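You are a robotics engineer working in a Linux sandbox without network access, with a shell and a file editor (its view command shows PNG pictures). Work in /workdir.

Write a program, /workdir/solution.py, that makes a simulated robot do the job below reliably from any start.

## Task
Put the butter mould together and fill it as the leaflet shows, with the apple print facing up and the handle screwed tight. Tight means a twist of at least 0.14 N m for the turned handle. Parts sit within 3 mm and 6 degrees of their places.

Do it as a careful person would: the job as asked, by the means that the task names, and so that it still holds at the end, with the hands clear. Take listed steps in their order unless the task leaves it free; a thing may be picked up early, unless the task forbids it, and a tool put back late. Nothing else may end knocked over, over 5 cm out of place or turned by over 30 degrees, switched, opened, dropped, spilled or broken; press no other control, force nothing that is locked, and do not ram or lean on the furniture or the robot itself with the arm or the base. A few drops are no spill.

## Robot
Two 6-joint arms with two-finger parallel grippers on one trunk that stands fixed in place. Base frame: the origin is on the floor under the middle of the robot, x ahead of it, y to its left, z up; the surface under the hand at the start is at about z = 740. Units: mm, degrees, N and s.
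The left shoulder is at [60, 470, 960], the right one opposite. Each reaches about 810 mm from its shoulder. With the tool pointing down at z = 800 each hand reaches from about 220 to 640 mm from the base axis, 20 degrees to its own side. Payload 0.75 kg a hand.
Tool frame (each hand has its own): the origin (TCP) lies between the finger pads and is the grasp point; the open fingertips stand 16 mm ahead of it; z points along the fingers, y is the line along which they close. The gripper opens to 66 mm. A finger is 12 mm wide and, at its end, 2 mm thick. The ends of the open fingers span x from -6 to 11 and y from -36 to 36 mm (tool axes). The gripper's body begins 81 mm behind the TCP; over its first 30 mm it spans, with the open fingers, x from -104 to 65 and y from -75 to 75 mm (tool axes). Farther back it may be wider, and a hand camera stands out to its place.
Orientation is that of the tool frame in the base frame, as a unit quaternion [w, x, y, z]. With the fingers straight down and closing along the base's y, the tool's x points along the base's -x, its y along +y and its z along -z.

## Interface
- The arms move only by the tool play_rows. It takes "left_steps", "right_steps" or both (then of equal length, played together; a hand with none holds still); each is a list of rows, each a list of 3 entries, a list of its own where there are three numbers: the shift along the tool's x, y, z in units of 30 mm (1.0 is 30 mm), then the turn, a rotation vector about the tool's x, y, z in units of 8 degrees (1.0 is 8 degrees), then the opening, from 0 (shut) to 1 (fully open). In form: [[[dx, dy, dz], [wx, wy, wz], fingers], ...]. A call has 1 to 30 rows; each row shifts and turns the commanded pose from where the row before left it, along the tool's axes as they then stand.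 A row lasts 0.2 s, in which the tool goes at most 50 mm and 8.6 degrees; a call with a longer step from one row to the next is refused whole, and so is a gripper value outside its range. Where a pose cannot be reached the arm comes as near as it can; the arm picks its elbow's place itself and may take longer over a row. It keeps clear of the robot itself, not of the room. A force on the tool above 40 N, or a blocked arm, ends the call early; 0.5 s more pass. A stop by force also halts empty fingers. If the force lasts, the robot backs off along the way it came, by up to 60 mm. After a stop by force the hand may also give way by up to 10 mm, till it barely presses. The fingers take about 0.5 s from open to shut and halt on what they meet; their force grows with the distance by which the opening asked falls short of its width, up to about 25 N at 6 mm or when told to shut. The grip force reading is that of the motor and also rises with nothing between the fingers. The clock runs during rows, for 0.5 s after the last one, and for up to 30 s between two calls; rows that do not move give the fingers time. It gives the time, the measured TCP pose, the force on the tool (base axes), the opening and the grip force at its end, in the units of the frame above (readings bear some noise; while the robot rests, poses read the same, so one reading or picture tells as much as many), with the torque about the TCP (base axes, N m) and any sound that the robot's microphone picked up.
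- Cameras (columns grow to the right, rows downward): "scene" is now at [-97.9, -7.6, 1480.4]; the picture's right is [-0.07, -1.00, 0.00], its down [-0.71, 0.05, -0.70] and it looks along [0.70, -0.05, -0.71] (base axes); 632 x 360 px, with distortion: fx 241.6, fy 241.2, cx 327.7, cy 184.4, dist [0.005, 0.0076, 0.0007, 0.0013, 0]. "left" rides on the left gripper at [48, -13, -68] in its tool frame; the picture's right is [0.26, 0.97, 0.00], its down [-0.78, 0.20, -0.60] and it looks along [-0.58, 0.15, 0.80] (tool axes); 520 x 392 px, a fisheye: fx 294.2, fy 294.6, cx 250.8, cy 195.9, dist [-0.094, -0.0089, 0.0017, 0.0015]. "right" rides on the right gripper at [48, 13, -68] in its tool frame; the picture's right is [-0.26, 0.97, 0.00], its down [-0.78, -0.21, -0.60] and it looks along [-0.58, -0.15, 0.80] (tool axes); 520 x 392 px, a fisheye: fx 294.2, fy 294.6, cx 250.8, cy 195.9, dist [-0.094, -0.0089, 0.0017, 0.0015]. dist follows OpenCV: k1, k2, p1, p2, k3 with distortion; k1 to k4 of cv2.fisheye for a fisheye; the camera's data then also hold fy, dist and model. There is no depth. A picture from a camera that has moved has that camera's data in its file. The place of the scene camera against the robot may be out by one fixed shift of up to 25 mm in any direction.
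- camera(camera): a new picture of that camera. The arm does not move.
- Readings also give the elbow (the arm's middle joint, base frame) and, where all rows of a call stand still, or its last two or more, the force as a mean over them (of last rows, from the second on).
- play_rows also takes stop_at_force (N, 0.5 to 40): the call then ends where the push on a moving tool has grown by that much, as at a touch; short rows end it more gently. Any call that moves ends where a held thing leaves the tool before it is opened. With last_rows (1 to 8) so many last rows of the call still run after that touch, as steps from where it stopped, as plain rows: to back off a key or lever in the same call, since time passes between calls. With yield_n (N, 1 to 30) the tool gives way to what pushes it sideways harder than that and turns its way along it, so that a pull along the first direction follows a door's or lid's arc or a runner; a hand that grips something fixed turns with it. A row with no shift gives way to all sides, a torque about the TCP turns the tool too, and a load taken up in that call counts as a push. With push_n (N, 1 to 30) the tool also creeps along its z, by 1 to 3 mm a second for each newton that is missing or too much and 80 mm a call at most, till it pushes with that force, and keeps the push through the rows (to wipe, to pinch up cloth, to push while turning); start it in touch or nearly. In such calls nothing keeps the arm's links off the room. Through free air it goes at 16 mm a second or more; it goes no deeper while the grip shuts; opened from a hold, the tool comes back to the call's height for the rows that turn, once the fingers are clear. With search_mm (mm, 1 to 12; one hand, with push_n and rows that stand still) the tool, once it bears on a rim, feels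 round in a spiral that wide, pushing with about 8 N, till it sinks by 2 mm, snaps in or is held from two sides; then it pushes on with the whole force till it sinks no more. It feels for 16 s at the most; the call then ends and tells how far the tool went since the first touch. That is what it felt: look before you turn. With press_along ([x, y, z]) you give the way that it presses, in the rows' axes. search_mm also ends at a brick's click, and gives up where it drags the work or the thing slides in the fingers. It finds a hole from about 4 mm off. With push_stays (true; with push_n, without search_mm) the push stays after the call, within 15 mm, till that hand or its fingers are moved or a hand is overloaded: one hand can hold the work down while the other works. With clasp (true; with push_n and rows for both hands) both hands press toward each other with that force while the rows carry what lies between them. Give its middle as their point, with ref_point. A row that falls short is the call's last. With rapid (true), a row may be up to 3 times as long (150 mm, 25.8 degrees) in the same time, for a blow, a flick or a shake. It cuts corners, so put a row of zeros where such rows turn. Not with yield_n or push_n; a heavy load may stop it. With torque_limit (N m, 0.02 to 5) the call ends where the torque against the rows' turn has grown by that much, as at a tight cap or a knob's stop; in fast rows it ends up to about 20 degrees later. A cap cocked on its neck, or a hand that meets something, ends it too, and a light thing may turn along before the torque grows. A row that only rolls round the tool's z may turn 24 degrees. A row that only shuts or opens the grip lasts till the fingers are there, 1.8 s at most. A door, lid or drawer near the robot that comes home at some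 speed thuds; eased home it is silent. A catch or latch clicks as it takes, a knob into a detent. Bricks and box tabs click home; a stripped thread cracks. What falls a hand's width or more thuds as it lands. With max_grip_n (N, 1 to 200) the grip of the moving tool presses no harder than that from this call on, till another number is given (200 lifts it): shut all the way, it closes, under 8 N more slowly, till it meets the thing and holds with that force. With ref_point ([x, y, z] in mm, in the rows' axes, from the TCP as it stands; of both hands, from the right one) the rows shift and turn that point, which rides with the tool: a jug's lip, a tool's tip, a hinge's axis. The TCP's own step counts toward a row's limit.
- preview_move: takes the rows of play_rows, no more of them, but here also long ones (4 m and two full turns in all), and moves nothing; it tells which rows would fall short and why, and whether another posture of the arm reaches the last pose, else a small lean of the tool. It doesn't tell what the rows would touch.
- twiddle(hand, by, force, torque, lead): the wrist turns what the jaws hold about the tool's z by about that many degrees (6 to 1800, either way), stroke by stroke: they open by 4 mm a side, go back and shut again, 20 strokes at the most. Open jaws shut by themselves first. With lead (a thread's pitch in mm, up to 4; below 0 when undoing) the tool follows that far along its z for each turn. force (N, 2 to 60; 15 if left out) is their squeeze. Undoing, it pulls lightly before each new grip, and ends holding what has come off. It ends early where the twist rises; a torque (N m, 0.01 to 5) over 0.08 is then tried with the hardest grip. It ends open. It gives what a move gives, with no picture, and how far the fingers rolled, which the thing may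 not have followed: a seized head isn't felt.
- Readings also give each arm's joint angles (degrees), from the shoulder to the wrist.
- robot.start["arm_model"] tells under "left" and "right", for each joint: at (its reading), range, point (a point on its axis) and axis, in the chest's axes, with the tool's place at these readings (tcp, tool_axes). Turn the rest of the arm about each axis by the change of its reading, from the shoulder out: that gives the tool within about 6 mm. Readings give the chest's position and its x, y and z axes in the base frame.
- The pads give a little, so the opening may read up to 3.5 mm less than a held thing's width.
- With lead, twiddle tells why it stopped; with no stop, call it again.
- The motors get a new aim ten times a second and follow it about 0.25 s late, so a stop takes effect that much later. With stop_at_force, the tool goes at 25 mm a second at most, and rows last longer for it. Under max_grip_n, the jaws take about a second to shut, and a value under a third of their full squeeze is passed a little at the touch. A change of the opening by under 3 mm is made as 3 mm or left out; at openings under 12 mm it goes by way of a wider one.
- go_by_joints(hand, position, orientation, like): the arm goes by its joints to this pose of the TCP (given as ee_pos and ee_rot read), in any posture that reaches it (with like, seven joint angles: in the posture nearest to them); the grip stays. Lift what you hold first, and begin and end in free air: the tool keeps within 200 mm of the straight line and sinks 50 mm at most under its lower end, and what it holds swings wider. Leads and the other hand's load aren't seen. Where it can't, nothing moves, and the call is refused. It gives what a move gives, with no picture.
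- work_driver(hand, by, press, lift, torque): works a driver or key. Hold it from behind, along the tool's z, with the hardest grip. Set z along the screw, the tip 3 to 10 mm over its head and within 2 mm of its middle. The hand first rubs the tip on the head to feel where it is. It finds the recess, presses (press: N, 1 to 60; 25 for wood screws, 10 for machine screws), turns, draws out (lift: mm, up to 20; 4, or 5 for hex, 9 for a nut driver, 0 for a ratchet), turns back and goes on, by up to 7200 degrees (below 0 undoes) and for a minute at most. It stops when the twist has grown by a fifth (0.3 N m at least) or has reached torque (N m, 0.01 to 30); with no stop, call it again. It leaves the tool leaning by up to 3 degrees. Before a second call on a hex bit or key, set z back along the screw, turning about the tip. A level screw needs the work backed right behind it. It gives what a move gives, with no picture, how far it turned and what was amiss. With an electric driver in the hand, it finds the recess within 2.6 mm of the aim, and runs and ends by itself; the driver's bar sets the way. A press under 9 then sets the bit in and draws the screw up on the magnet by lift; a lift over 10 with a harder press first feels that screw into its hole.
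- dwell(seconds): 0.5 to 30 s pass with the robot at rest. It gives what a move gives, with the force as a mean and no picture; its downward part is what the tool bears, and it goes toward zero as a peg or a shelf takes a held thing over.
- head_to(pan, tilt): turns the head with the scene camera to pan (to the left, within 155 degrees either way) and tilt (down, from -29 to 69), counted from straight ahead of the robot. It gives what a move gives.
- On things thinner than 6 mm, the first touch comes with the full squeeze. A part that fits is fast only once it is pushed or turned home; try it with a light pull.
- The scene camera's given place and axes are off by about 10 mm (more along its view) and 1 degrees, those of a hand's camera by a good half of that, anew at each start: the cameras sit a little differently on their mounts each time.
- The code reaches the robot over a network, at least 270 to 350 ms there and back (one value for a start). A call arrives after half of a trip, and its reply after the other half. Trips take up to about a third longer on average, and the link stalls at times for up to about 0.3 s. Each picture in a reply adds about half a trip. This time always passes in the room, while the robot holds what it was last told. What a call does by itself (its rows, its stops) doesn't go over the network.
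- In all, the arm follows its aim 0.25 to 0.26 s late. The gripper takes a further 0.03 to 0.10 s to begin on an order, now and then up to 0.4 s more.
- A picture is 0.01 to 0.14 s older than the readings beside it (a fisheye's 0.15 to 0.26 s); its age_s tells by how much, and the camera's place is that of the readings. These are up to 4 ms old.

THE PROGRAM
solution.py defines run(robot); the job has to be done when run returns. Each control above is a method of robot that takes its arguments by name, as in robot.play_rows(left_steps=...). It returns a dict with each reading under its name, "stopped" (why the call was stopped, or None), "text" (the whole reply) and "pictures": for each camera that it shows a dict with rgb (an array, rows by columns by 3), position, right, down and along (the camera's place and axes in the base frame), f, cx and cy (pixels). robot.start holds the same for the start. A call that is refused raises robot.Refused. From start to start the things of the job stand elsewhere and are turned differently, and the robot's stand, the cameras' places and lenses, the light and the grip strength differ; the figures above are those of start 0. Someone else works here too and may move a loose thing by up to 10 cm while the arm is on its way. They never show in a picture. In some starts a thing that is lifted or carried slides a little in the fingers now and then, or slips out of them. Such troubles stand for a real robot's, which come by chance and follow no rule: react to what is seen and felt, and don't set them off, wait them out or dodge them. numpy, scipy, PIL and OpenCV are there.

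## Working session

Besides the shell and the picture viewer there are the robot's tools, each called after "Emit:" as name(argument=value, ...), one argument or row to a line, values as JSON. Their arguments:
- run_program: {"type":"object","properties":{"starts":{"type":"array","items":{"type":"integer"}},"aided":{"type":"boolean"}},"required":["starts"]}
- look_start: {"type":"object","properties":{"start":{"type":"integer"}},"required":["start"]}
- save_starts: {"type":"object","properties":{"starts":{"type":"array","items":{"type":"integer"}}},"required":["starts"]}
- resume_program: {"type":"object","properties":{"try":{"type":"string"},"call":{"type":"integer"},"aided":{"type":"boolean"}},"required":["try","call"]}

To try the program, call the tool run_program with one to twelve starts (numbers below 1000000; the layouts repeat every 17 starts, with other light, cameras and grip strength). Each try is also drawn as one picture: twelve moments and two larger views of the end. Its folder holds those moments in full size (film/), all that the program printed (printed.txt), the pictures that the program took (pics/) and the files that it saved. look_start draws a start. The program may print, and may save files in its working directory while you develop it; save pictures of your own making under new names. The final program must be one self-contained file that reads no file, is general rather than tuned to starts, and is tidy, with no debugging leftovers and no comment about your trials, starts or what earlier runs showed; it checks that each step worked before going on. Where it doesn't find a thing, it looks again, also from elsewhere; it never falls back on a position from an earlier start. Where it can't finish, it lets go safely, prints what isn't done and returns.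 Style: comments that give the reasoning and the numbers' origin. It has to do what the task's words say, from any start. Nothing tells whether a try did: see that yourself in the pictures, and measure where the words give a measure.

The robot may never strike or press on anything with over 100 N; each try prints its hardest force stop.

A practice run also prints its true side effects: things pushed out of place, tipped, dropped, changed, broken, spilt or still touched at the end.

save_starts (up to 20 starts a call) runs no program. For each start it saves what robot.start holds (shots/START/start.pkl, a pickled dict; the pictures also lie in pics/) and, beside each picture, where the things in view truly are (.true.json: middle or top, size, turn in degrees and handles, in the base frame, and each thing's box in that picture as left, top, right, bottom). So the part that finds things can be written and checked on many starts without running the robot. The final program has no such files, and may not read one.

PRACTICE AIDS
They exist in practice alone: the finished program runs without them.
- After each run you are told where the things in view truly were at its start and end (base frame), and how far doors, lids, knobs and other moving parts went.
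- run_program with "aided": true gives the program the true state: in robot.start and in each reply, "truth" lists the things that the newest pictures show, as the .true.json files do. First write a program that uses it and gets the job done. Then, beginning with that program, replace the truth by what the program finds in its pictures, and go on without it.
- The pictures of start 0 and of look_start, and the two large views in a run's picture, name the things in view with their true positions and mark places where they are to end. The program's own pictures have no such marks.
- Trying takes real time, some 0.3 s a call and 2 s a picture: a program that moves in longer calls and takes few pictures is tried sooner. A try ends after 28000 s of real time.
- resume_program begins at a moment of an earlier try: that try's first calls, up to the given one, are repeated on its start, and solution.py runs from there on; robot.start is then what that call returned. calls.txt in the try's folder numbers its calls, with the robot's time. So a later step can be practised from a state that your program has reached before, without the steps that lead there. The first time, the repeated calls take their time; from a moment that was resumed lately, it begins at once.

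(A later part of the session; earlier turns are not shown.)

```bash
cd /workdir && cat src/c_vision.py
```

```text
# ------------------------------------------------------------------ pictures

class Picture:
    """One camera picture with its lens model and the colour maps that the search works on."""

    def __init__(self, data, arm=None):
        self.arm, self.joints = arm, arm and arm.q.copy()
        self.focal, self.centre = np.array([data["f"], data["fy"]]), np.array([data["cx"], data["cy"]])
        self.lens, self.fisheye = data["dist"], data["model"] == "fisheye"
        self.rgb = cv2.GaussianBlur(np.asarray(data["rgb"], np.float32), (0, 0), 0.6)
        self.size = np.array(self.rgb.shape[1::-1])
        self.blocked = self.rgb.max(2) < 6  # the black corners of a fisheye; the robot is added later
        r, g, b = cv2.split(self.rgb)
        # Warmth is counted from the blue table's own, which takes out the colour cast: then slate
        # shows 0.12, the racks 0.19, wood and butter over 0.28. Green tells butter from wood.
        warmth, green = (r - b) / (r + b + 20), (g - b) / np.maximum(r - b, 10)
        blue = warmth[warmth < -0.04]
        warmth = warmth - (np.median(blue) if blue.size > 0.03 * r.size else -0.11)
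        table, warm, yellow = 1 - ramp(warmth, 0.03, 0.08), ramp(warmth, 0.17, 0.3), ramp(green, 0.57, 0.68)
        bright = self.rgb.max(2) / np.percentile(self.rgb.max(2), 75)
        self.maps = {"wood": warm * (1 - yellow), "butter": warm * yellow, "table": table,
                     "grey": (1 - table) * (1 - ramp(warmth, 0.22, 0.34)),
                     "dark": (1 - warm) * (1 - ramp(bright, 0.4, 0.65)), "shade": np.log(self.rgb.mean(2) + 12) * 3}
        self.slopes = {}

    def project(self, P):
        """Pixels of points given in the camera's axes (OpenCV's two lens models)."""
        k, xy = self.lens, P[..., :2]
        if self.fisheye:
            r = np.hypot(P[..., 0], P[..., 1]) + 1e-9
            angle = np.minimum(np.arctan2(r, P[..., 2]), 1.4)
            xy = xy * (angle * np.polyval([*k[3::-1], 1], angle ** 2) / r)[..., None]
        else:
            xy = xy / np.maximum(P[..., 2:], 1.0)
            r = np.minimum((xy * xy).sum(-1, keepdims=True), 9.0)
            xy = xy * (1 + r * (k[0] + r * k[1]) + 2 * (xy @ [k[3], k[2]])[..., None]) + r * [k[3], k[2]]
        return xy * self.focal + self.centre

    def sample(self, image, uv, outside=0.0):
        """The image's values at pixels of shape (..., n, 2)."""
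        grid = uv.reshape(-1, uv.shape[-2], 2).astype(np.float32)
        values = cv2.remap(image, grid, None, cv2.INTER_LINEAR, borderValue=(outside,) * 4)
        return values.reshape(uv.shape[:-1] + image.shape[2:])

    def clear(self, uv):
        """Which pixels lie well inside the picture and are not covered by the robot."""
        i = np.clip(uv, 0, self.size - 1).astype(int)
        return ((uv > 5) & (uv < self.size - 6)).all(-1) & ~self.blocked[i[..., 1], i[..., 0]]

    def slope(self, name, blur):
        """Gradient of a colour map, scaled so that a full step gives 1 at any blur."""
        if (name, blur) not in self.slopes:
            gy, gx = np.gradient(cv2.GaussianBlur(self.maps[name].astype(np.float32), (0, 0), blur))
            self.slopes[name, blur] = np.dstack([gx, gy]) * np.float32(2.5 * np.hypot(blur, 0.8))
        return self.slopes[name, blur]

    def find_edges(self, uv, normal, spread):
        """How far along each normal the likeliest edge lies, in pixels, and how sure it is (0 to 1)."""
        k = np.arange(-int(2.5 * spread) - 2.5, int(2.5 * spread) + 2.6, 0.5)
        lines = uv[:, None] + k[:, None] * normal[:, None]
        along = (normal[:, ::-1] * [1, -1])[:, None]
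        colours = sum(self.sample(self.rgb, lines + j * along) for j in (-1.5, -0.5, 0.5, 1.5)) / 4
        change = np.linalg.norm(colours[:, 3:] - colours[:, :-3], axis=2)
        contrast = change / (np.linalg.norm(colours[:, 3:] + colours[:, :-3], axis=2) / 2 + 30)
        before, here, after, contrast, k = change[:, :-2], change[:, 1:-1], change[:, 2:], contrast[:, 1:-1], k[2:-3] + 0.25
        sure = (here >= before) & (here > after) & (contrast > 0.025)  # 2.5 % is above the grain
        sure = sure * contrast ** 2 / (contrast ** 2 + 0.06 ** 2)
        best = np.arange(len(uv)), (sure * np.exp(-0.5 * (k / spread) ** 2)).argmax(1)
        between = 0.25 * (before - after)[best] / np.minimum((before - 2 * here + after)[best], -1e-6)
        return k[best[1]] + np.clip(between, -0.25, 0.25), sure[best]


class Sighting:
    """The edges of a shape that a picture should show when the shape has pose T in the camera's axes."""

    def __init__(self, picture, shape, T, others=()):
        self.picture, self.shape = picture, shape
        columns = shape.outline(inv(T)[:3, 3])
        P = apply(T, np.vstack([columns[0], shape.skin]))
        seen = picture.clear(picture.project(P)) & (P[:, 2] > 0.35 * np.linalg.norm(P, axis=1))
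        n = len(columns[0])
        for other, U in others:
            i = np.nonzero(seen[:n] if other is shape and U is T else seen)[0]
            seen[i] = ~other.hides(inv(U)[:3, 3], apply(inv(U), P[i]))
        self.points, self.along, self.out, self.edge = (c[seen[:n]] for c in columns)
        self.weight = np.where(self.out.any(1), 1.0, shape.inner)
        self.skin, self.in_view = shape.skin[seen[n:]], seen[n:].mean()

    def linearise(self, T):
        """Pixels and normals of the edge points, and how the pixels move with a small step of T."""
        P, R, project = apply(T, self.points), T[:3, :3], self.picture.project
        uv = project(P)
        move = np.stack([(project(P + 0.01 * R[:, i]) - uv) / 0.01 for i in range(3)], -1)
        normal = unit(np.einsum("nij,nj->ni", move, self.along))[:, ::-1] * [1, -1]
        normal *= np.where(np.einsum("ni,nij,nj->n", normal, move, self.out) < 0, -1, 1)[:, None]
        return uv, normal, np.concatenate([move, np.radians(np.cross(self.points[:, None], move))], -1)

    def search(self, T, cov, random, by_colour):
        """The step from T, drawn from its covariance, that lays the edges best on the picture's.

        Against the table the part's colour leads it best; wood on wood shows in shade only.
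        """
        picture, colour = self.picture, self.shape.colour
        values, vectors = np.linalg.eigh(cov)
        root, x = vectors * np.sqrt(np.maximum(values, 0)), np.zeros(6)
        pick = random.permutation(len(self.points))[:160]
        rim = self.out[pick].any(1)
        _, normal, J = (c[pick] for c in self.linearise(T))
        spread = np.sqrt(((J @ root) ** 2).sum((1, 2)).mean())
        draws = random.normal(size=(int(np.clip(150 * spread, 300, 2500)) * (1 if by_colour else 2), 6)) * 1.2
        for blur in [b for b in ((8, 4, 2) if by_colour else (2,)) if b < 0.6 * spread] + [2, 1, 1, 1]:
            steps = draws @ root.T
            R = Rotation.from_rotvec(steps[:, 3:], degrees=True).as_matrix()
            uv = picture.project(apply(T, self.points[pick] @ R.transpose(0, 2, 1) + steps[:, None, :3]))
            # Across the silhouette the part's colour has to end; inner edges only change in shade.
            score = np.clip(-(picture.sample(picture.slope(colour, blur), uv) * normal).sum(-1), -0.3, 0.8) * rim * by_colour
            if blur <= 2:
                score = score + 0.6 * np.tanh(np.abs((picture.sample(picture.slope("shade", blur), uv) * normal).sum(-1)) * 2)
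            elite = draws[np.argsort(0.004 * (draws ** 2).sum(1) - score.mean(1))[:20]]
            x = root @ elite[0]
            scatter = (random.normal(size=(280, 20)) @ (elite - elite.mean(0))) / 7
            draws = np.vstack([elite, elite[random.integers(10, size=280)] + scatter
                               + random.normal(size=(280, 6)) * 0.3 * blur / max(spread, 1)])
        return x

    def refine(self, T, cov, x):
        """Gauss-Newton from step x. Gives the step, the picture's information on it and the share of edges found."""
        for spread in (2.0, 1.4, 1.0, 1.0):
            uv, normal, J = self.linearise(T @ step(x))
            J = np.einsum("ni,nij->nj", normal, J)
            offset, sure = self.picture.find_edges(uv, normal, spread)
            offset, previous = offset + J @ x, x
            for _ in range(3):
                miss = offset - J @ x
                weight = sure / (1 + (miss / (0.6 * spread)) ** 2) ** 2 * self.weight
                # An edge's points share its error (about 0.3 pixel), so a long edge counts little more than a short one.
                weight /= 0.3 ** 2 * (2 + 0.5 * np.bincount(self.edge, weight)[self.edge])
                information, pull = J.T @ (J * weight[:, None]), J.T @ (weight * offset)
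                x = cov @ np.linalg.solve(np.eye(6) + information @ cov, pull)
        found = np.minimum(2 * sure, 1) * (np.abs(offset - J @ x) < 1.1)
        share = np.average(found, weights=self.weight)
        return x, information, pull, share * ramp(self.colour_share(T @ step(x)), 0.2, 0.7)

    def colour_share(self, T):
        """The share of the part's surface that shows its colour."""
        uv = self.picture.project(apply(T, self.skin))
        return self.picture.sample(self.picture.maps[self.shape.colour], uv[None]).mean() if len(uv) else 1.0
```

```bash
cd /workdir && cat src/d_world.py src/e_find.py
```

```text
# ----------------------------------------------------------------- estimator
# The arms read several degrees off, and the fits leave about a millimetre of play. So one Kalman
# filter carries everything that is uncertain: each arm's joint offsets, each camera's mount and
# each part's pose, as a tree of frames. Every picture corrects all of them together.

class Frame:
    """A pose relative to a parent frame (None: the room), with six uncertain numbers."""

    def __init__(self, world, parent, local, sigma):
        self.world, self.parent, self.local = world, parent, local
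        self.slot = slice(len(world.cov), len(world.cov) + 6)
        world.frames.append(self)
        world.cov = np.pad(world.cov, (0, 6))
        world.cov[self.slot, self.slot] = np.diag(np.square(sigma))

    def pose(self):
        return self.local if self.parent is None else self.parent.pose() @ self.local

    def own_motion(self):
        return adjoint(self.pose())

    def motion(self):
        """How this frame moves in the room with each of the filter's numbers."""
        G = np.zeros((6, len(self.world.cov))) if self.parent is None else self.parent.motion()
        G[:, self.slot] = self.own_motion()
        return G

    def relative(self, other):
        """How this frame moves against another (None: the room), in its own axes."""
        return adjoint(inv(self.pose())) @ (self.motion() - (0 if other is None else other.motion()))

    def correct(self, x):
        self.local = self.local @ step(x)

    def loosen(self, sigma, keep=1.0, axes=None):
        """Adds uncertainty along the given axes (a pose in the room); keep is the share of the old error that stays."""
        A = np.eye(6) if axes is None else adjoint(inv(self.pose()) @ axes)
        F, cov = A @ np.diag(np.ones(6) * keep) @ np.linalg.inv(A), self.world.cov
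        cov[self.slot] = F @ cov[self.slot]
        cov[:, self.slot] = cov[:, self.slot] @ F.T
        cov[self.slot, self.slot] += A @ np.diag(np.square(sigma)) @ A.T

    def set_pose(self, T):
        self.local = T if self.parent is None else inv(self.parent.pose()) @ T

    def attach(self, parent):
        """From now on this frame moves with another one."""
        T, F = self.pose(), np.eye(len(self.world.cov))
        F[self.slot] = self.relative(parent)
        self.world.cov = F @ self.world.cov @ F.T
        self.parent = parent
        self.set_pose(T)

    def rides_on(self, other):
        return self is other or (self.parent is not None and self.parent.rides_on(other))

    def group(self):
        """The bodies that move with this frame, itself first if it is one."""
        return sorted((b for b in self.world.bodies if b.rides_on(self)), key=lambda b: b is not self)


class Joints(Frame):
    """The end of an arm; its uncertain numbers are the offsets of the six joint readings."""

    def __init__(self, world, parent, side, q):
        super().__init__(world, parent, chain(side, q)[0], [1.0, 0.8, 0.8, 2.5, 2.5, 2.5])
        self.side, self.q, self.offset = side, q, np.zeros(6)

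    def own_motion(self):
        _, points, axes = chain(self.side, self.q + self.offset)
        return adjoint(self.parent.pose()) @ np.vstack([np.radians(np.cross(points, axes)).T, axes.T])

    def correct(self, x):
        self.offset = self.offset + x
        self.local = chain(self.side, self.q + self.offset)[0]


class Body(Frame):
    def __init__(self, world, kind, parent, local, sigma):
        super().__init__(world, parent, local, sigma)
        self.kind, self.shape, self.home = kind, SHAPES[kind], self.pose()
        world.bodies.append(self)

    def middle(self):
        return apply(self.pose(), self.shape.middle)

    def root(self):
        """The rack or the base that this body stands in; else the body itself."""
        return self.parent if isinstance(self.parent, Body) else self


class Linkage:
    """The frames of one arm: its foot, its joints, the tool and the camera on it."""

    # The cameras' nominal mounts, from the poses that come with their pictures.
    MOUNT = {"left": (47.362, -12.531, -67.542, -31.157, -23.953, 72.406),
             "right": (47.593, 12.637, -68.495, -25.668, -33.379, 100.801)}
    DRIFT = np.array([0.7, 0.7, 0.7, 0.17, 0.17, 0.17])  # what fixed joint offsets leave unexplained

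    def __init__(self, world, side, q):
        self.world, self.side, self.width = world, side, 66.0
        self.foot = Frame(world, None, np.eye(4), [9.0, 3.0, 2.5, 0.25, 0.35, 0.1])
        self.joints = Joints(world, self.foot, side, q)
        self.tool = Frame(world, self.joints, np.eye(4), self.DRIFT)
        self.camera = Frame(world, self.tool, step(self.MOUNT[side]), [5, 5, 5, 0.4, 0.4, 0.4])
        world.arms.append(self)

    @property
    def q(self):
        return self.joints.q

    @property
    def other(self):
        return self.world.arms[self is self.world.arms[0]]

    def moved_to(self, q):
        """Takes new joint readings. The unexplained part of the error is forgotten over some 25 degrees of travel."""
        keep = np.exp(-np.linalg.norm((q - self.q) * [1, 1, 1, 0.5, 0.5, 0.5]) / 25 - 0.01)
        self.joints.q = q
        self.joints.correct(np.zeros(6))
        self.tool.local = step(keep * unstep(self.tool.local))
        self.tool.loosen(self.DRIFT * np.sqrt(1 - keep ** 2), keep)

    def joints_for(self, T):
        """The readings at which the tool truly has pose T (or each pose of a stack)."""
        return solve_joints(self.side, inv(self.foot.local) @ T @ inv(self.tool.local)) - self.joints.offset

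    def pose_at(self, q):
        """The tool's true pose at the readings q."""
        return self.foot.local @ chain(self.side, q + self.joints.offset)[0] @ self.tool.local

    def hulls(self):
        """The arm as convex clouds of points in the room."""
        T, points = self.tool.pose(), chain(self.side, self.q)[1]
        palm = np.array([(x, y, z) for x in (-60, 0, 70) for y in (-75, 0, 75) for z in (-81, -130)])
        ball = 55 * np.vstack([np.eye(3), -np.eye(3)])
        links = [(points[0], points[2]), (points[2], points[3]), (points[3], apply(T, (0, 0, -120)))]
        return ([apply(T, h) for h in Fingers(self.width).hulls()],
                [apply(T, palm)] + [(np.linspace(a, b, 5)[:, None] + ball).reshape(-1, 3) for a, b in links])


class World:
    def __init__(self):
        self.cov, self.frames, self.bodies, self.arms = np.zeros((0, 0)), [], [], []
        self.random = np.random.default_rng(0)
        self.scene_camera, self.handled = None, collections.Counter()  # how often each kind of part was picked up
        # Maps: the table's top, where nothing unknown stands on it, and how high unknown things may be.
        self.top, self.free, self.relief = np.ones(GRID.shape[:2], bool), np.zeros(GRID.shape[:2], bool), np.zeros(GRID.shape[:2])

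    def save(self):
        return self.cov.copy(), list(self.bodies), [(f, dict(f.__dict__)) for f in self.frames]

    def restore(self, saved):
        self.cov, self.bodies, self.frames = saved[0].copy(), list(saved[1]), [f for f, _ in saved[2]]
        for frame, state in saved[2]:
            frame.__dict__.update(state)

    def camera_of(self, picture):
        """The picture's camera, with its arm set back to where it was at the time."""
        if picture.arm is None:
            return self.scene_camera
        if not np.array_equal(picture.arm.q, picture.joints):
            picture.arm.moved_to(picture.joints)
        return picture.arm.camera

    @contextlib.contextmanager
    def reviewing(self):
        """Old pictures set the arms back; this brings them up to date afterwards."""
        now = [arm.q for arm in self.arms]
        yield
        for arm, q in zip(self.arms, now):
            arm.moved_to(q)

    def mask_robot(self, picture):
        to_camera, mask = inv(self.camera_of(picture).pose()), picture.blocked.astype(np.uint8)
        for arm in self.arms:
            fingers, rest = arm.hulls()
            for hull in fingers if arm is picture.arm else fingers + rest:
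                P = apply(to_camera, hull)
                P = P[P[:, 2] > -0.2 * np.linalg.norm(P, axis=1)] if arm is picture.arm else P[P[:, 2] > 20]
                if len(P) > 2:
                    cv2.fillConvexPoly(mask, cv2.convexHull(picture.project(P).round().astype(np.int32)), 1)
        picture.blocked = cv2.dilate(mask, cv2.getStructuringElement(cv2.MORPH_ELLIPSE, (9, 9))) > 0

    def absorb(self, H, information, pull):
        """The Kalman update for a measurement of the six numbers H x, given in information form."""
        gain = self.cov @ H.T @ np.linalg.inv(np.eye(6) + information @ H @ self.cov @ H.T)
        x = gain @ pull
        cov = self.cov - gain @ information @ H @ self.cov
        self.cov = (cov + cov.T) / 2
        for frame in self.frames:
            frame.correct(x[frame.slot])

    def sighting(self, picture, shape, T, ignore=()):
        """What the picture should show of a shape at T (camera's axes), among the known bodies."""
        to_camera, others = inv(self.camera_of(picture).pose()), [(shape, T)]
        here = apply(T, shape.middle)
        for body in self.bodies:
            U = to_camera @ body.pose()
            there = apply(U, body.shape.middle)
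            apart = np.arccos(np.clip(unit(here) @ unit(there), -1, 1))
            if body not in ignore and apart < 1.6 * (shape.radius / np.linalg.norm(here) + body.shape.radius / np.linalg.norm(there)):
                others.append((body.shape, U))
        return Sighting(picture, shape, T, others)

    def match(self, picture, frame, sight, least=0.55, present=False):
        """Fits a frame's shape to the picture and, if it fits, corrects the filter.

        sight(T) gives the Sighting for a pose; present says that the thing is known to be in view.
        Returns the share of edges found; None if too little is in view.
        """
        camera = self.camera_of(picture)
        T, H = inv(camera.pose()) @ frame.pose(), frame.relative(camera)
        cov, seen = H @ self.cov @ H.T, sight(T)
        if len(seen.points) < 20:
            return None
        _, normal, J = seen.linearise(T)
        spread = np.sqrt(np.einsum("nij,jk,nik->n", J, cov, J).mean())  # in pixels
        # A search over 5 pixels and 3 mm wide can mistake one edge for another unless most of the shape is in view.
        wide = spread > 5 and np.trace(cov[:3, :3]) + np.trace(cov[3:, 3:]) * np.radians(seen.shape.radius / 2) ** 2 > 3 ** 2
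        doubtful = wide and not present
        fits = [seen.refine(T, cov, np.zeros(6))] if spread < 12 or present else []
        if spread > 1.2 and (not doubtful or seen.in_view >= 0.5):
            for by_colour in (True, False, False) if present and wide else (True, False) if present else (True,):
                x = seen.search(T, cov, self.random, by_colour)
                there = sight(T @ step(x))
                if len(there.points) >= 20:
                    fits.append(there.refine(T, cov, x))
        if not fits:
            return None
        x, information, pull, share = max(fits, key=lambda fit: fit[3])
        if doubtful:
            if seen.in_view < 0.5 and share < 0.8:
                return None
            least = max(least, 0.7)
        if share >= least:
            self.absorb(H, information, pull)
            if np.abs(x).max() > 1.5:
                # A large correction is not linear in the filter's numbers: make the rest of it as well.
                H = frame.relative(camera)
                rest = unstep(inv(inv(camera.pose()) @ frame.pose()) @ T @ step(x))
                x = self.cov @ H.T @ np.linalg.solve(H @ self.cov @ H.T + 1e-6 * np.eye(6), rest)
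                for f in self.frames:
                    f.correct(x[f.slot])
        return share if share >= least else 0.0 if seen.in_view > 0.25 else None

    def in_view(self, picture, body):
        seen = self.sighting(picture, body.shape, inv(self.camera_of(picture).pose()) @ body.pose(), [body])
        return len(seen.points) >= 30 and seen.in_view > 0.15 and np.linalg.norm(self.camera_of(picture).pose()[:3, 3] - body.middle()) < 330

    def see(self, picture, body, least=0.55, present=False):
        return self.match(picture, body, lambda T: self.sighting(picture, body.shape, T, [body]), least, present)

    def follow(self, picture, body, loosen, plays, enough):
        """Matches a body that may have moved. loosen(play) widens the search for each of the plays in turn, until
        the fit is good enough; a wider search has to fit clearly better. Returns the share of edges found."""
        before, best = self.save(), (0.0, 0.0, None)
        for k, play in enumerate(plays):
            loosen(play)
            share = self.see(picture, body, 0.55 + 0.06 * k, present=True) or 0.0
            if share - 0.05 * k > best[0]:
                best = share - 0.05 * k, share, self.save()
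            self.restore(before)
            if best[1] >= enough:
                break
        self.restore(best[2] or before)
        return best[1]

    def observe(self, picture, skip=()):
        """Matches all bodies near enough to be measured, the largest in the picture first."""
        eye = self.camera_of(picture).pose()[:3, 3]
        size = {b: b.shape.radius / np.linalg.norm(b.middle() - eye) for b in self.bodies}
        near = [b for b in self.bodies if np.linalg.norm(b.middle() - eye) < 520 and b not in skip]
        return {b: self.see(picture, b) for b in sorted(near, key=size.get, reverse=True)}


# ------------------------------------------------------------ finding things

CELL = 4.0
GRID = np.stack(np.meshgrid(np.arange(160, 860, CELL), np.arange(-640, 640, CELL), indexing="ij"), -1)
ON_TABLE = np.array([1.0, 1.0, 0.02, 0.02, 0.02, 1.0])  # scales an uncertainty for a thing that stands level

LYING = shift(z=16.7) @ turn(y=-90) @ shift(z=-21)  # the handle on its side
COUNTS = {"base": 1, "side": 2, "end": 2, "butter": 1, "print": 1, "press": 1, "clamp": 2, "handle": 1}
RACK_SLOTS = {"side": ("long rack", [turn(z=a) @ shift(y=-28.2, z=8) for a in (0, 180)]),
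              "end": ("short rack", [turn(z=a) @ shift(x=-26.3, z=8) for a in (90, 270)])}
# How far a part may be off its place in what holds it.
PLAY = {"long rack": [3, 0.6, 0.1, 0.5, 0.05, 0.4], "short rack": [0.5, 2, 0.1, 0.05, 0.5, 0.7], "base": [0.4] * 6}


def guises(kind, count):
    """The ways in which up to so many parts of a kind may be met. Each is a group: a list of (kind, pose in the group)."""
    groups = [[(kind, LYING)]] if kind == "handle" else []
    if kind in RACK_SLOTS:
        name, slots = RACK_SLOTS[kind]
        groups += [[(name, np.eye(4))] + [(kind, T) for T in slots[:n]] for n in range(count, 0, -1)]
    return groups + [[(kind, np.eye(4))]]


def cells(P):
    """The grid cells under points, as an index."""
    i = np.clip(np.round((P[..., :2] - GRID[0, 0]) / CELL).astype(int), 0, np.array(GRID.shape[:2]) - 1)
    return i[..., 0], i[..., 1]


def votes(world, pictures, colour, height):
    """For each grid cell at a height: how many pictures show the colour there, and how many show table."""
    points, yes, no = np.dstack([GRID, np.full(GRID.shape[:2], TABLE + height)]), 0.0, 0.0
    for picture in pictures:
        P = apply(inv(world.camera_of(picture).pose()), points)
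        uv = picture.project(P)
        clear = picture.clear(uv) & (P[..., 2] > 0.4 * np.linalg.norm(P, axis=-1))
        yes = yes + clear * picture.sample(picture.maps[colour], uv)
        no = no + clear * picture.sample(picture.maps["table"], uv)
    return yes, no


def proposals(world, pictures, members, allowed, count):
    """Level poses at which a block of the group's size is filled with its colour and has table all round."""
    solids = [(SHAPES[kind], T) for kind, T in (members[1:] if "rack" in members[0][0] else members[:1])]
    corners = np.vstack([apply(T, (s.boxes if len(s.boxes) else s.blocks).reshape(-1, 3)) for s, T in solids])
    centre = (corners.min(0) + corners.max(0)) / 2 * [1, 1, 0]
    size = corners.max(0) - centre
    # The block looks the same from several sides; the group may not.
    lopsided = np.abs(sum(T[:2, 3] for _, T in members)).max() > 10
    spins = range(0, 360, 45) if members[0][1] is LYING else (0, 180) if lopsided else (0, 90) if abs(size[0] - size[1]) < 5 else (0,)
    # Seen from the robot, a low cut shows where the block begins and a high one where it ends.
    low, high = {"clamp": (0.6, 0.9), "handle": (0.35, 0.7)}.get(members[0][0], (0.25, 0.92))
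    cuts = [votes(world, pictures, solids[-1][0].colour, share * size[2]) for share in (low, high)]
    yes, no = np.minimum(cuts[0][0], cuts[1][0]), np.maximum(cuts[0][1], cuts[1][1])
    filled, empty = world.top * yes / (yes + 3 * no + 0.2), no / (no + 0.2)
    reach = int(np.hypot(*size[:2]) / CELL) + 5
    window = np.dstack(np.meshgrid(*[np.arange(-reach, reach + 1) * CELL] * 2, indexing="ij"))
    yaws, score = np.arange(0, 180, 6.0), []
    for yaw in yaws:
        d = (np.abs(window @ turn(z=yaw)[:2, :2]) - size[:2]).max(-1)
        inside, ring = 1.0 * (d < 0), 1.0 * ((d > 3) & (d < 14))
        score.append(sum(cv2.filter2D(image, -1, kernel / kernel.sum(), borderType=cv2.BORDER_CONSTANT)
                         for image, kernel in ((filled, inside), (empty, ring))) - 1)
    score, found = np.where(allowed, score, -1), []
    for _ in range(count):
        i, a, b = np.unravel_index(score.argmax(), score.shape)
        if score[i, a, b] > 0.05:
            found.append([flat(*GRID[a, b], yaws[i] + spin) @ shift(*-centre) for spin in spins])
        alike = np.abs(wrap(2 * (yaws - yaws[i]))) < (50 if reach > 12 else 360)
        score[alike, max(a - 5, 0):a + 6, max(b - 5, 0):b + 6] = -1
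    return found


def map_table(world, pictures):
    """Notes where the table is bare or bears known things. Beyond that, as at the leaflet that
    leans at the back, anything is taken to rise at 60 degrees."""
    bare = cv2.morphologyEx((votes(world, pictures, "table", 0)[1] > 0.7).astype(np.uint8), cv2.MORPH_OPEN, np.ones((3, 3)))
    if world.top.all():
        _, labels, stats, _ = cv2.connectedComponentsWithStats(cv2.morphologyEx(bare, cv2.MORPH_OPEN, np.ones((9, 9))))
        largest = (labels == 1 + stats[1:, cv2.CC_STAT_AREA].argmax()).astype(np.uint8)
        world.top = cv2.fillConvexPoly(np.zeros_like(bare), cv2.convexHull(cv2.findNonZero(largest)), 1) > 0
    level = np.dstack([GRID, np.full(GRID.shape[:2], TABLE + 10)])
    known = np.any([b.shape.distance(apply(inv(b.pose()), level)) < 25 for b in world.bodies], 0)
    world.free |= world.top & ((bare > 0) | known)
    unknown = (~world.free & ~known & (GRID[..., 0] > 450)).astype(np.uint8)
    world.relief = np.minimum(1.7 * CELL * cv2.distanceTransform(unknown, cv2.DIST_L2, 3), 200)


def hole_darkness(world, pictures, body):
    """How much darker than the rest a board is where the print board has its holes (log ratio)."""
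    spots, ratios = np.array([(x, y, body.shape.boxes[0, 1, 2]) for y in (0, 18, -18) for x in (-38.8, 38.8)]), []
    for picture in pictures:
        P = apply(inv(world.camera_of(picture).pose()) @ body.pose(), spots)
        if picture.fisheye and picture.clear(picture.project(P)).all() and np.linalg.norm(P[0]) < 480:
            shade = picture.sample(picture.maps["shade"], picture.project(P)[None])[0] / 3
            ratios.append(np.median(shade[2:]) - shade[:2].mean())
    return np.median(ratios) if ratios else 0.2


def suppose_group(world, members, T):
    """Puts the members into the world, standing on the table at about T."""
    kind, local = members[0]
    first = Body(world, kind, None, T @ local, np.zeros(6))
    # The butter may lie on its slate, or half on it.
    first.loosen({"butter": [4, 4, 4, 4, 4, 5], "handle": ON_TABLE * [4, 4, 1, 1, 1, 15]}.get(kind, ON_TABLE * [4, 4, 1, 1, 1, 5]), axes=T)
    return [first] + [Body(world, kind, first, local, PLAY[first.kind]) for kind, local in members[1:]]


def credit(world, pictures, bodies):
    """Fits supposed bodies to the pictures. Returns how well they fit (0 to 1)."""
    far = {p: np.linalg.norm(world.camera_of(p).pose()[:3, 3] - bodies[0].middle()) for p in pictures}
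    fits, rack_fits, kind = [], [0.0], bodies[0].kind
    for picture in sorted(pictures, key=far.get):
        shares = [world.see(picture, body, 0.6) for body in bodies[::-1]]
        fits += [(share, 1 / far[picture]) for share, body in zip(shares, bodies[::-1])
                 if share is not None and "rack" not in body.kind]
        rack_fits += [shares[-1] or 0.0]
        if len(fits) >= 6 or (len(fits) >= 3 and not any(share for share, _ in fits)):
            break
    P = np.vstack([apply(b.pose(), b.shape.skin) for b in bodies])
    others = [b for b in world.bodies if b not in bodies and b is not bodies[0].parent]
    if not fits or any(b.shape.distance(apply(inv(b.pose()), P)).min() < -1.5 for b in others):
        return 0.0
    shares, weights = np.array(fits).T
    score = (shares * weights).sum() / (weights.sum() + 0.25 * weights.mean())  # one picture alone proves less
    if kind in ("print", "press") and (hole_darkness(world, pictures, bodies[0]) > 0.2) != (kind == "print"):
        score *= 0.5
    return score * (0.5 if "rack" in kind and max(rack_fits) < 0.6 else 1)


def find(world, pictures, members, near=None, radius=150.0):
    """Adds the best-fitting instance of a group to the world and returns its bodies, or None."""
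    allowed = world.top & (near is None or np.linalg.norm(GRID - near[:2], axis=-1) < radius)
    kind = members[0][0]
    for body in world.bodies:
        if {kind, body.kind} != {"butter", "slate"}:
            level = np.dstack([GRID, np.full(GRID.shape[:2], min(body.middle()[2], TABLE + 30))])
            allowed &= body.shape.distance(apply(inv(body.pose()), level)) > 10
    before, best = world.save(), (0.55, None, None)
    for poses in proposals(world, pictures, members, allowed, 6):
        for T in poses:
            bodies = suppose_group(world, members, T)
            score = credit(world, pictures, bodies)
            if score > best[0]:
                best = score, bodies, world.save()
            world.restore(before)
        if best[0] > 0.8:
            break
    if best[1]:
        world.restore(best[2])
    note("find", [k for k, _ in members], best[1] and best[0], best[1] and best[1][0].middle())
    return best[1]


def find_in(world, pictures, kind, holder, local):
    """Adds a part to the world if the pictures show it at a given place in a rack or in the mould."""
    before = world.save()
    score = credit(world, pictures, [Body(world, kind, holder, local, np.add(PLAY[holder.kind], [1, 1, 0.5, 1, 1, 1]))])
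    note("find in", kind, holder.kind, score)
    if score < 0.65:
        world.restore(before)
    return score >= 0.65
```

```bash
cd /workdir && cat src/f_arm.py src/g_plan.py
```

```text
# -------------------------------------------------------------------- motion

def read_pose(reply, side):
    w, x, y, z = reply[side + "_ee_rot"]
    return pose(Rotation.from_quat([x, y, z, w]).as_matrix(), reply[side + "_ee_pos"])


def between(A, B, n):
    """n poses on the straight way from A to B, the last one B."""
    turning = unstep(inv(A) @ B)[3:]
    return np.array([pose((A @ turn(*turning * t))[:3, :3], A[:3, 3] + t * (B - A)[:3, 3]) for t in np.arange(1, n + 1) / n])


class Arm(Linkage):
    """Drives one arm to true poses.

    Friction lets each joint rest anywhere within a band round its command, which is up to 10 mm at
    the tool. A shake of the command half as wide again as that band hardly moves the arm but takes it
    to the band's middle, to about 0.7 mm. What then still lacks (sag, load) is learnt and added.
    """

    # Half the band of each joint, measured by moving it to and fro: the hand 300 mm out from the shoulder, and 520 mm.
    BAND_NEAR, BAND_FAR = np.array([[0.16, 0.6, 0.48, 0.24, 0.3, 0.26], [0.16, 0.95, 0.48, 0.24, 0.3, 0.26]])
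    SAG_FAR = np.array([0.0, -0.7, 0.0, 0.0, 0.0, 0.0])  # what the command has to add against the arm's weight
    PHASE = np.array([1, 0, 2, 3, 0, 1])  # in rows, four to a shake; chosen so that the joints do not add up

    def __init__(self, world, robot, side):
        self.robot, self.command = robot, read_pose(robot.start, side)
        super().__init__(world, side, solve_joints(side, self.command))
        self.opening, self.width = 66.0, robot.start[side + "_gripper_width"]
        self.bias, self.lessons = np.zeros(6), 0  # lessons: how often the bias was corrected at this place
        self.adrift = False  # whether the robot's command is known only roughly
        self.parked, self.held, self.grip = False, None, None

    def friction(self, path):
        """The band and the sag at each of a path's joint readings."""
        out = UPPER_ARM * np.sin(np.radians(path[:, 1:2] + ELBOW_KINK)) + FOREARM * np.sin(np.radians(path[:, 1:2] + path[:, 2:3]))
        far = ramp(out, 300, 520)
        return self.BAND_NEAR + far * (self.BAND_FAR - self.BAND_NEAR), far * self.SAG_FAR

    def pose(self):
        return self.tool.pose()

    def call(self, control, **options):
        """Runs one of the robot's controls. Returns why it ended early, if it did."""
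        reply = getattr(self.robot, control)(**options)
        for arm in self.world.arms:
            arm.moved_to(solve_joints(arm.side, read_pose(reply, arm.side)))
            arm.width = reply[arm.side + "_gripper_width"]
        self.reply = reply
        why = reply["stopped"] or next((key for key in reply if "out of reach" in key), None)
        if why or "push_n" in options:
            self.command, self.adrift = read_pose(reply, self.side), "the commanded pose is now the measured" not in str(why)
        return why

    def play(self, commands, pace=1.0, **options):
        """Plays a list of commanded poses as rows."""
        rows, poses = [], []
        for target in commands:
            v = unstep(inv(self.command) @ target)
            n = int(max(np.linalg.norm(v[:3]) / 48, np.linalg.norm(v[3:]) / 8.4) / pace) + 1  # a row's limits
            for T in between(self.command, target, n):
                v, self.command = unstep(inv(self.command) @ T), T
                rows.append([(v[:3] / 30).tolist(), (v[3:] / 8).tolist(), self.opening / 66])
                poses.append(T)
        for i in range(0, len(rows), 30):
            why = self.call("play_rows", **{self.side + "_steps": rows[i:i + 30]}, **options)
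            stop = re.match(r"stopped in row (\d+).*force on the tool passed", why or "")
            if stop and pace > 0.1:
                # Far out, friction and load alone can read as 40 N; going on slowly cures that.
                note("FORCE", why[:18], self.side, self.q)
                return self.play(poses[i + int(stop[1]) - 1:], 0.12 if pace == 1 else 0.06, **options)
            if why:
                raise Trouble(why)

    def follow(self, path, push):
        """Commands a path of joint readings; push is what each row adds against friction, in bands."""
        band, sag = self.friction(path)
        self.play([chain(self.side, q)[0] for q in np.clip(path + push * band + sag + self.bias, JOINT_LOW - 4, JOINT_HIGH + 0.3)])

    def sweep(self, corners, pace):
        """Goes through joint readings at an even pace (mm a row), easing in and out, since jerks read as forces."""
        corners = [self.q, *corners]
        fine = np.vstack([[self.q]] + [np.linspace(a, b, 13)[1:] for a, b in zip(corners, corners[1:])])
        tips = np.array([chain(self.side, q)[0][:3, 3] for q in fine])
        rows = np.maximum(np.linalg.norm(np.diff(tips, axis=0), axis=1) / pace,
                          (np.abs(np.diff(fine, axis=0)) / [4, 4, 4, 6, 6, 7]).max(1))
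        rows = np.r_[0, np.cumsum(rows + 1e-9)]
        n = int(rows[-1]) + 3
        ease = np.minimum(np.minimum(np.arange(1, n + 1), np.arange(n, 0, -1)), 2.5)
        path = np.array([np.interp(np.cumsum(ease) / ease.sum() * rows[-1], rows, c) for c in fine.T]).T
        path[1:-1] = (path[:-2] + 2 * path[1:-1] + path[2:]) / 4
        self.follow(path, np.clip(np.diff(path, axis=0, prepend=[self.q]) * 5, -1, 1))
        self.lessons = 0

    def travel(self, goal):
        """Goes to joint readings by a clear way."""
        self.sweep(route(self, goal), 10.0 if self.laden() else 16.0 if self.held else 30.0)

    def laden(self):
        return self.held is not None and self.held.kind == "base"

    def line(self, T, pace=4.0, start=None):
        """Goes straight to a true pose, so many mm a row, under a shake that dies away there. Returns what the joints lack."""
        start = self.pose() if start is None else start
        v = unstep(inv(start) @ T)
        poses = between(start, T, int(max(np.linalg.norm(v[:3]) / pace, np.linalg.norm(v[3:]) / (0.5 * pace))) + 2)
        path = self.joints_for(np.array([*poses, *[T] * 12]))
        if joint_room(path).min() < -0.1:
            raise Trouble(f"the {self.side} arm cannot reach")
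        k, width = np.arange(len(path))[:, None], 0.5 if self.laden() else 1.55
        self.follow(path, width * np.minimum((len(path) - 1 - k) / 14, 1) * np.cos((k + self.PHASE) * np.pi / 2))
        return path[-1] - self.q

    def settle(self, T, within=1.5, tries=4):
        """Goes straight to a pose in free air and corrects until it is that near (twice as much in height)."""
        for _ in range(tries):
            lack, self.lessons = self.line(T), self.lessons + 1
            # A small lack is mostly the shake's own scatter, so it is averaged; a large one is taken nearly whole.
            error = np.linalg.norm((self.pose() - T)[:3, 3] * [1, 1, 0.5])
            self.bias += (0.85 if error > 2.5 else max(0.85 / self.lessons, 0.35)) * np.clip(lack, -2.5, 2.5)
            if self.adrift:
                self.command = chain(self.side, self.q + self.friction(self.q[None])[1][0])[0]
                self.bias, self.lessons, self.adrift = np.zeros(6), 0, False
            if error < within:
                break

    def feel_in(self, force, width):
        """Presses down and feels round in a spiral until the held part sinks into its place."""
        why = self.call("play_rows", **{self.side + "_steps": [[[0, 0, 0], [0, 0, 0], self.opening / 66]] * 5},
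                        push_n=force, search_mm=width, press_along=(-self.command[2, :3]).tolist())
        note("feel", why and why[28:70], self.reply.get(f"the {self.side} tool went since the first touch"))
        self.anchor()

    def anchor(self):
        """After a push the robot's command is not known; a stop at the lightest touch sets it to the measured pose."""
        if self.adrift:
            why = self.call("play_rows", **{self.side + "_steps": [[(-self.command[2, :3] / 30).tolist(), [0, 0, 0], self.opening / 66]] * 6},
                            stop_at_force=0.5)
            note("anchor", why and why[:50], self.adrift)
            if not why:
                self.command = read_pose(self.reply, self.side)

    def roll(self, angle, pace, **options):
        """Turns the hand about its own axis, so many degrees a row. Returns why it ended early, if it did."""
        rows = int(abs(angle) / pace) + 1
        for n in [30] * (rows // 30) + [rows % 30] * (rows % 30 > 0):
            self.command = self.command @ turn(z=angle * n / rows)
            why = self.call("play_rows", **{self.side + "_steps": [[[0, 0, 0], [0, 0, angle / rows / 8], self.opening / 66]] * n}, **options)
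            if why:
                return why

    def twist(self):
        """The torque with which the held thing resists a roll (N m)."""
        return -np.dot(self.reply[self.side + "_wrist_torque"], read_pose(self.reply, self.side)[:3, 2])

    def set_opening(self, width, **options):
        self.opening = float(np.clip(width, 0, 66))
        self.play([self.command] * 3, **options)

    def picture(self, mask=True):
        picture = Picture(self.robot.camera(camera=self.side)["pictures"][self.side], self)
        if mask:
            self.world.mask_robot(picture)
        return picture


# ------------------------------------------------------------------ planning

@functools.lru_cache(maxsize=64)
def hand_points(width):
    """Points over the hand in tool axes, and the room that each needs: none at the tips, more farther back."""
    fingers = [np.linspace(c[i], c[i + 1], n).reshape(-1, 3) for c in Fingers(width).corners for i, n in ((0, 9), (1, 4))]
    body = [(x, y, z) for x in np.linspace(-104, 65, 9) for y in np.linspace(-75, 75, 8) for z in (-81, -130)
            if z == -81 or x in (-104, 65) or abs(y) == 75]
    camera = [(x, y, z) for x, z in ((45, -66), (66, -54), (78, -73)) for y in (-35, -12, 12, 35)]
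    P = np.vstack([*fingers, body, camera])
    return P, np.minimum(0.06 * np.linalg.norm(P[:, ::2] - [3.5, 16], axis=1), 6.0)


HAND = Shape("dark", [(-104, 78, -78, 78, -230, -54), (-25, 22, -65, 65, -54, 16)])  # a hand as an obstacle to the other


def clearance(world, P, ignore=()):
    """How far each point is from the table, from what stands on it, and from the robot's trunk and shoulders."""
    x, y, z = np.moveaxis(P, -1, 0)
    room = np.min([z - TABLE - world.relief[cells(P)], np.maximum(x - 175, z - 832), np.hypot(x - 60, abs(y) - 470) - 115], 0)
    for body in world.bodies:
        if body not in ignore:
            near = np.linalg.norm(P - body.middle(), axis=-1) < body.shape.radius + np.minimum(room, 40)
            room[near] = np.minimum(room[near], body.shape.distance(apply(inv(body.pose()), P[near])))
    return room


def gaps(body, poses, others, free=True):
    """Seen from above, how far the body and its riders keep from the others, and within a map's free cells, at each of the poses."""
    free = np.full(GRID.shape[:2], free, np.uint8)
    for other in others:
        if not other.rides_on(body):
            cv2.fillConvexPoly(free, cv2.convexHull(np.int32(cells(apply(other.pose(), other.shape.points))[::-1]).T.copy()), 0)
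    room = CELL * cv2.distanceTransform(free, cv2.DIST_L2, 3).clip(0, 50)
    P = np.vstack([apply(inv(body.pose()) @ b.pose(), np.vstack([b.shape.points[::3], b.shape.skin[::3]])) for b in body.group()])
    return room[cells(P @ poses[:, :3, :3].transpose(0, 2, 1) + poses[:, None, :3, 3])].min(1)


def leaning(x, y, z, azimuth, lean):
    """The tool pose whose fingertips reach down to a point, leaning toward an azimuth with the camera underneath."""
    return shift(x, y, z + 5 * abs(np.sin(np.radians(lean)))) @ turn(z=azimuth) @ turn(y=-lean) @ DOWN @ shift(-3.5, 0, -16)


class Grip:
    """One way to pinch a part: the tool's pose in the part's axes before the fingers shut, and after."""

    def __init__(self, before, after, width, cost, skew=0):
        self.before, self.after, self.width, self.cost, self.skew = before, after, width, cost, skew
        self.gape = width and min(width + 16 + 0.8 * abs(skew), 66.0)  # the opening with which to come down


def pinches(places, top, depth, azimuth, width, skews=(0,), cost=0.0, roll=0):
    """Grips that go so deep under the top at places (x, y), closing across the azimuth.

    The pads stay flat on the part however the hand leans about the closing line, and leaning outward
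    adds up to 120 mm of reach. A part may also be met askew or rolled: it turns as the fingers shut.
    """
    grips = []
    for (x, y), way, lean, skew in itertools.product(places, (azimuth, azimuth + 180), range(-30, 51, 5), skews):
        place = shift(x, y, top - depth) @ turn(z=way)
        G = leaning(0.5 * depth * np.tan(np.radians(lean)), 0, 0, 0, lean)
        grips.append(Grip(place @ turn(z=skew) @ turn(x=roll) @ G, place @ G, width,
                          cost + np.hypot(x, y) / 30 + (lean / 35) ** 2 + abs(skew) / 25 + 0.5 * bool(skew), skew))
    return grips


def pinches_round(places, top, depth, width, cost):
    """Grips from all sides, for a peg; without a width, the shut fingers are set on the places."""
    return [g for azimuth in range(0, 180, 15) for g in pinches(places, top, depth, azimuth, width, cost=cost)]


def knob_pinches(pitches, skews=(0,)):
    """Grips across the handle's knob; the pitch is the angle between the hand and the handle's axis."""
    return [Grip(shift(z=29.5) @ turn(x=skew) @ G, shift(z=29.5) @ G, 33.4, abs(skew) / 25, skew)
            for pitch, way, skew in itertools.product(pitches, (0, 180), skews)
            for G in [turn(y=pitch) @ turn(z=way) @ DOWN @ shift(-3, 0, -6)]]


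def along(*xs):
    return [(x, 0) for x in xs]


def across(*ys):
    return [(0, y) for y in ys]


# Grips that carry a part. The base is taken by the ridge between its slots.
GRIPS = {
    "base": pinches(along(0, -20, 20), 23.5, 7.5, 0, 58),
    "print": pinches(along(0, -20, 20, -35, 35), 12, 9.5, 0, 57)
    + [g for roll in (-4, 4) for g in pinches(along(0, -20, 20, -35, 35), 12, 8.5, 0, 57, cost=1.5, roll=roll)],
    "side": pinches(along(0, -20, 20, -36, 36), 76, 28, 0, 12, (0, -12, 12)),
    "end": pinches(across(0, -10, 10), 66, 22, 90, 10) + pinches(across(0, -10, 10), 66, 14, 90, 10, (0, -15, 15), 0.5),
    "clamp": pinches(across(0, -18, 18, -32, 32), 37, 10.5, 90, 10, (0, -15, 15, -30, 30, -45, 45)),
    "butter": pinches(along(0, -12, 12), 44, 12, 0, 54),
    "press": pinches(along(0, -20, 20), 16, 8, 0, 56.5) + pinches_round(along(0), 30, 11, 7.5, 1.5),
    "handle": knob_pinches(np.arange(40, 141, 2.5)),
}
# Holds that are only good for sliding a thing along the table. The print board is hooked by a hole.
SLIDING_GRIPS = {
    "base": pinches(along(-60, 60, -78, 78), 23.5, 7.5, 0, 58) + pinches_round(along(-39, 39), 33, 7, 7.5, 1.0),
    "print": pinches_round(along(-39, 39), 12.8, 0, 0, 0.0),
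    "end": pinches(across(0, -10, 10), 66, 14, 90, 10, (-25, 25), 0.5),
    "handle": knob_pinches(np.arange(40, 141, 5), (-20, 20, -35, 35, -50, 50)),
}
SCREWING_GRIPS = [Grip(G, G, 33.4, 0.0) for way in range(0, 360, 15) for G in [shift(z=29.5) @ turn(z=way) @ DOWN]]
# A side that was pushed outward stays wedged in its slot at 9 degrees. These holds straddle it there, set for where it stands upright.
LEANING = shift(z=0.8) @ turn(x=9)
RIGHTING_GRIPS = [Grip(inv(LEANING) @ g.before, g.after, g.width, g.cost) for g in pinches(along(0, -20, 20), 76, 20, 0, 32)]
APPROACH = 45.0  # a grip or a seat is come to from this far above


def reach_cost(arm, T, rise=APPROACH):
    """The cost of working at and above each tool pose: it rises toward the joints' limits and is infinite at them."""
    room = np.minimum(joint_room(arm.joints_for(T)), joint_room(arm.joints_for(shift(z=max(rise, APPROACH)) @ T)))
    return np.where(room > 0.08, 2 * (1 - np.minimum(room, 1)) ** 2, np.inf)


@contextlib.contextmanager
def supposing(body, T):
    """Plan as though the body, and all that rides on it, stood at T."""
    local = body.local
    body.set_pose(T)
    yield
    body.local = local


def crowding(world, tool, opening, ignore=()):
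    """The cost of the hand's being near things at a tool pose and on the way down to it."""
    P, need = hand_points(opening)
    P = apply(tool, P)
    room = (clearance(world, np.array([P, P + [0, 0, APPROACH / 2]]), ignore) - need).min(0)
    return np.inf if room.min() < 0 else 0.7 * ramp(room[need > 3].min(), 8, 0)


def best_transfer(world, body, grips, goals, goal_cost=0.0, rise=APPROACH):
    """The cheapest (cost, arm, grip, goal's number) that takes the body from where it is to one of the goals."""
    start, goals = body.pose(), np.reshape(goals, (-1, 4, 4))
    before, after, cost = (np.array([getattr(g, name) for g in grips]) for name in ("before", "after", "cost"))
    costs = np.full((2, len(goals), len(grips)), np.inf)
    for arm, table in zip(world.arms, costs):
        here = cost + reach_cost(arm, start @ before)
        able = np.isfinite(here)
        table[:, able] = here[able] + reach_cost(arm, goals[:, None] @ after[able], rise) + np.reshape(goal_cost, (-1, 1))
    best, crowd, tries = (np.inf, None, None, None), {}, 1500
    for a, k, i in zip(*np.unravel_index(np.argsort(costs, axis=None), costs.shape)):
        if costs[a, k, i] >= best[0] or not tries:
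            break
        if i not in crowd:
            crowd[i] = crowding(world, start @ before[i], grips[i].gape)
        if costs[a, k, i] + crowd[i] < best[0]:
            tries -= 1
            with supposing(body, goals[k]):
                total = costs[a, k, i] + crowd[i] + crowding(world, goals[k] @ after[i], grips[i].width and grips[i].width + 5)
            if total < best[0]:
                best = total, world.arms[a], grips[i], k
    return best


def onward_cost(arms, grips, starts, goals, rise=APPROACH):
    """For each of the starts, the cost of the best transfer to one of the goals, by reach alone."""
    before, after, cost = (np.array([getattr(g, name) for g in grips]) for name in ("before", "after", "cost"))
    best = np.full(len(starts), np.inf)
    for arm in arms:
        there = cost + reach_cost(arm, goals[:, None] @ after, rise).min(0)
        for i in np.argsort(there)[:min(np.isfinite(there).sum(), 150)]:
            best = np.minimum(best, there[i] + reach_cost(arm, starts @ before[i]))
    return best


def within_reach(arm, T, back):
    """The joints for pose T, drawn back toward the shoulder by so much (to no nearer than 420 mm), and
    as much more as it takes."""
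    inward = (SHOULDER[arm.side] - T[:3, 3]) * [1, 1, 0]
    back = np.clip(np.linalg.norm(inward) - 420, 0, back)
    q = arm.joints_for(np.array([shift(*unit(inward) * d) @ T for d in np.arange(back, back + 200, 8)]))
    return q[np.argmax(joint_room(q) > 0.05)]


def route(arm, goal):
    """Joint corners of the lowest way to the goal's joints on which the hand and its load keep clear."""
    def room(points):
        return np.minimum(clearance(arm.world, points, load), HAND.distance(apply(inv(arm.other.pose()), points))) - need

    P, need = hand_points(max(arm.opening, arm.width))
    load = arm.tool.group()
    for body in load:
        P = np.vstack([P, apply(inv(arm.pose()) @ body.pose(), body.shape.points[::2])])
    need, ends, best = np.pad(need, (0, len(P) - len(need))), (arm.pose(), arm.pose_at(goal)), (-np.inf, None)
    for back, rise in itertools.product((0, 130), (0, 25, 50, 80, 110, 150, 190)):
        lifts = [max(min(U[2, 3] for U in ends) + rise - T[2, 3], 0) for T in ends]
        corners = [within_reach(arm, shift(z=lift) @ T, back) for T, lift in zip(ends, lifts) if lift > 5 or back] + [goal]
        path = np.vstack([np.linspace(a, b, int(np.abs(b - a).max() / 2) + 2)[1:] for a, b in zip([arm.q, *corners], corners)])
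        cloud = np.array([apply(arm.pose_at(q), P) for q in path])
        # Each point keeps 18 mm, except that it may come and go from wherever it begins and ends.
        allowed = [room(apply(T, P)) - 3 + 0.25 * np.linalg.norm(cloud - apply(T, P), axis=-1) for T in ends]
        spare = (room(cloud) - np.minimum(np.minimum(*allowed), 18)).min()
        if spare >= 0:
            return corners
        best = max(best, (spare, corners), key=lambda option: option[0])
    if best[0] < -10:
        raise Trouble(f"no clear way for the {arm.side} arm")
    return best[1]


def viewpoint(arm, point, distance, swing=0):
    """Joints that put a point in the free upper half of the camera's picture, the hand swung by about so much."""
    azimuth = heading(point - SHOULDER[arm.side]) + swing
    direction = unit(np.array([-0.38, -0.008 * arm.camera.local[1, 3], 0.92]))
    options = np.array(list(itertools.product(range(-90, 91, 15), range(-20, 31, 10), range(0, 151, 30))))
    T = np.array([shift(*point) @ turn(z=azimuth + a) @ turn(y=-10 - b) @ DOWN
                  @ shift(*-arm.camera.local[:3, 3] - (distance + c) * direction) for a, b, c in options])
    cost = reach_cost(arm, T) + ((options / [40, 25, 60]) ** 2).sum(1) + ramp(arm.joints_for(T)[:, 2], 125, 150) * 3
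    for i in np.argsort(cost)[:np.isfinite(cost).sum()]:
        if clearance(arm.world, apply(T[i], hand_points(arm.width)[0])).min() > 35:
            return arm.joints_for(T[i])
    raise Trouble(f"the {arm.side} hand finds no place to look from")
```

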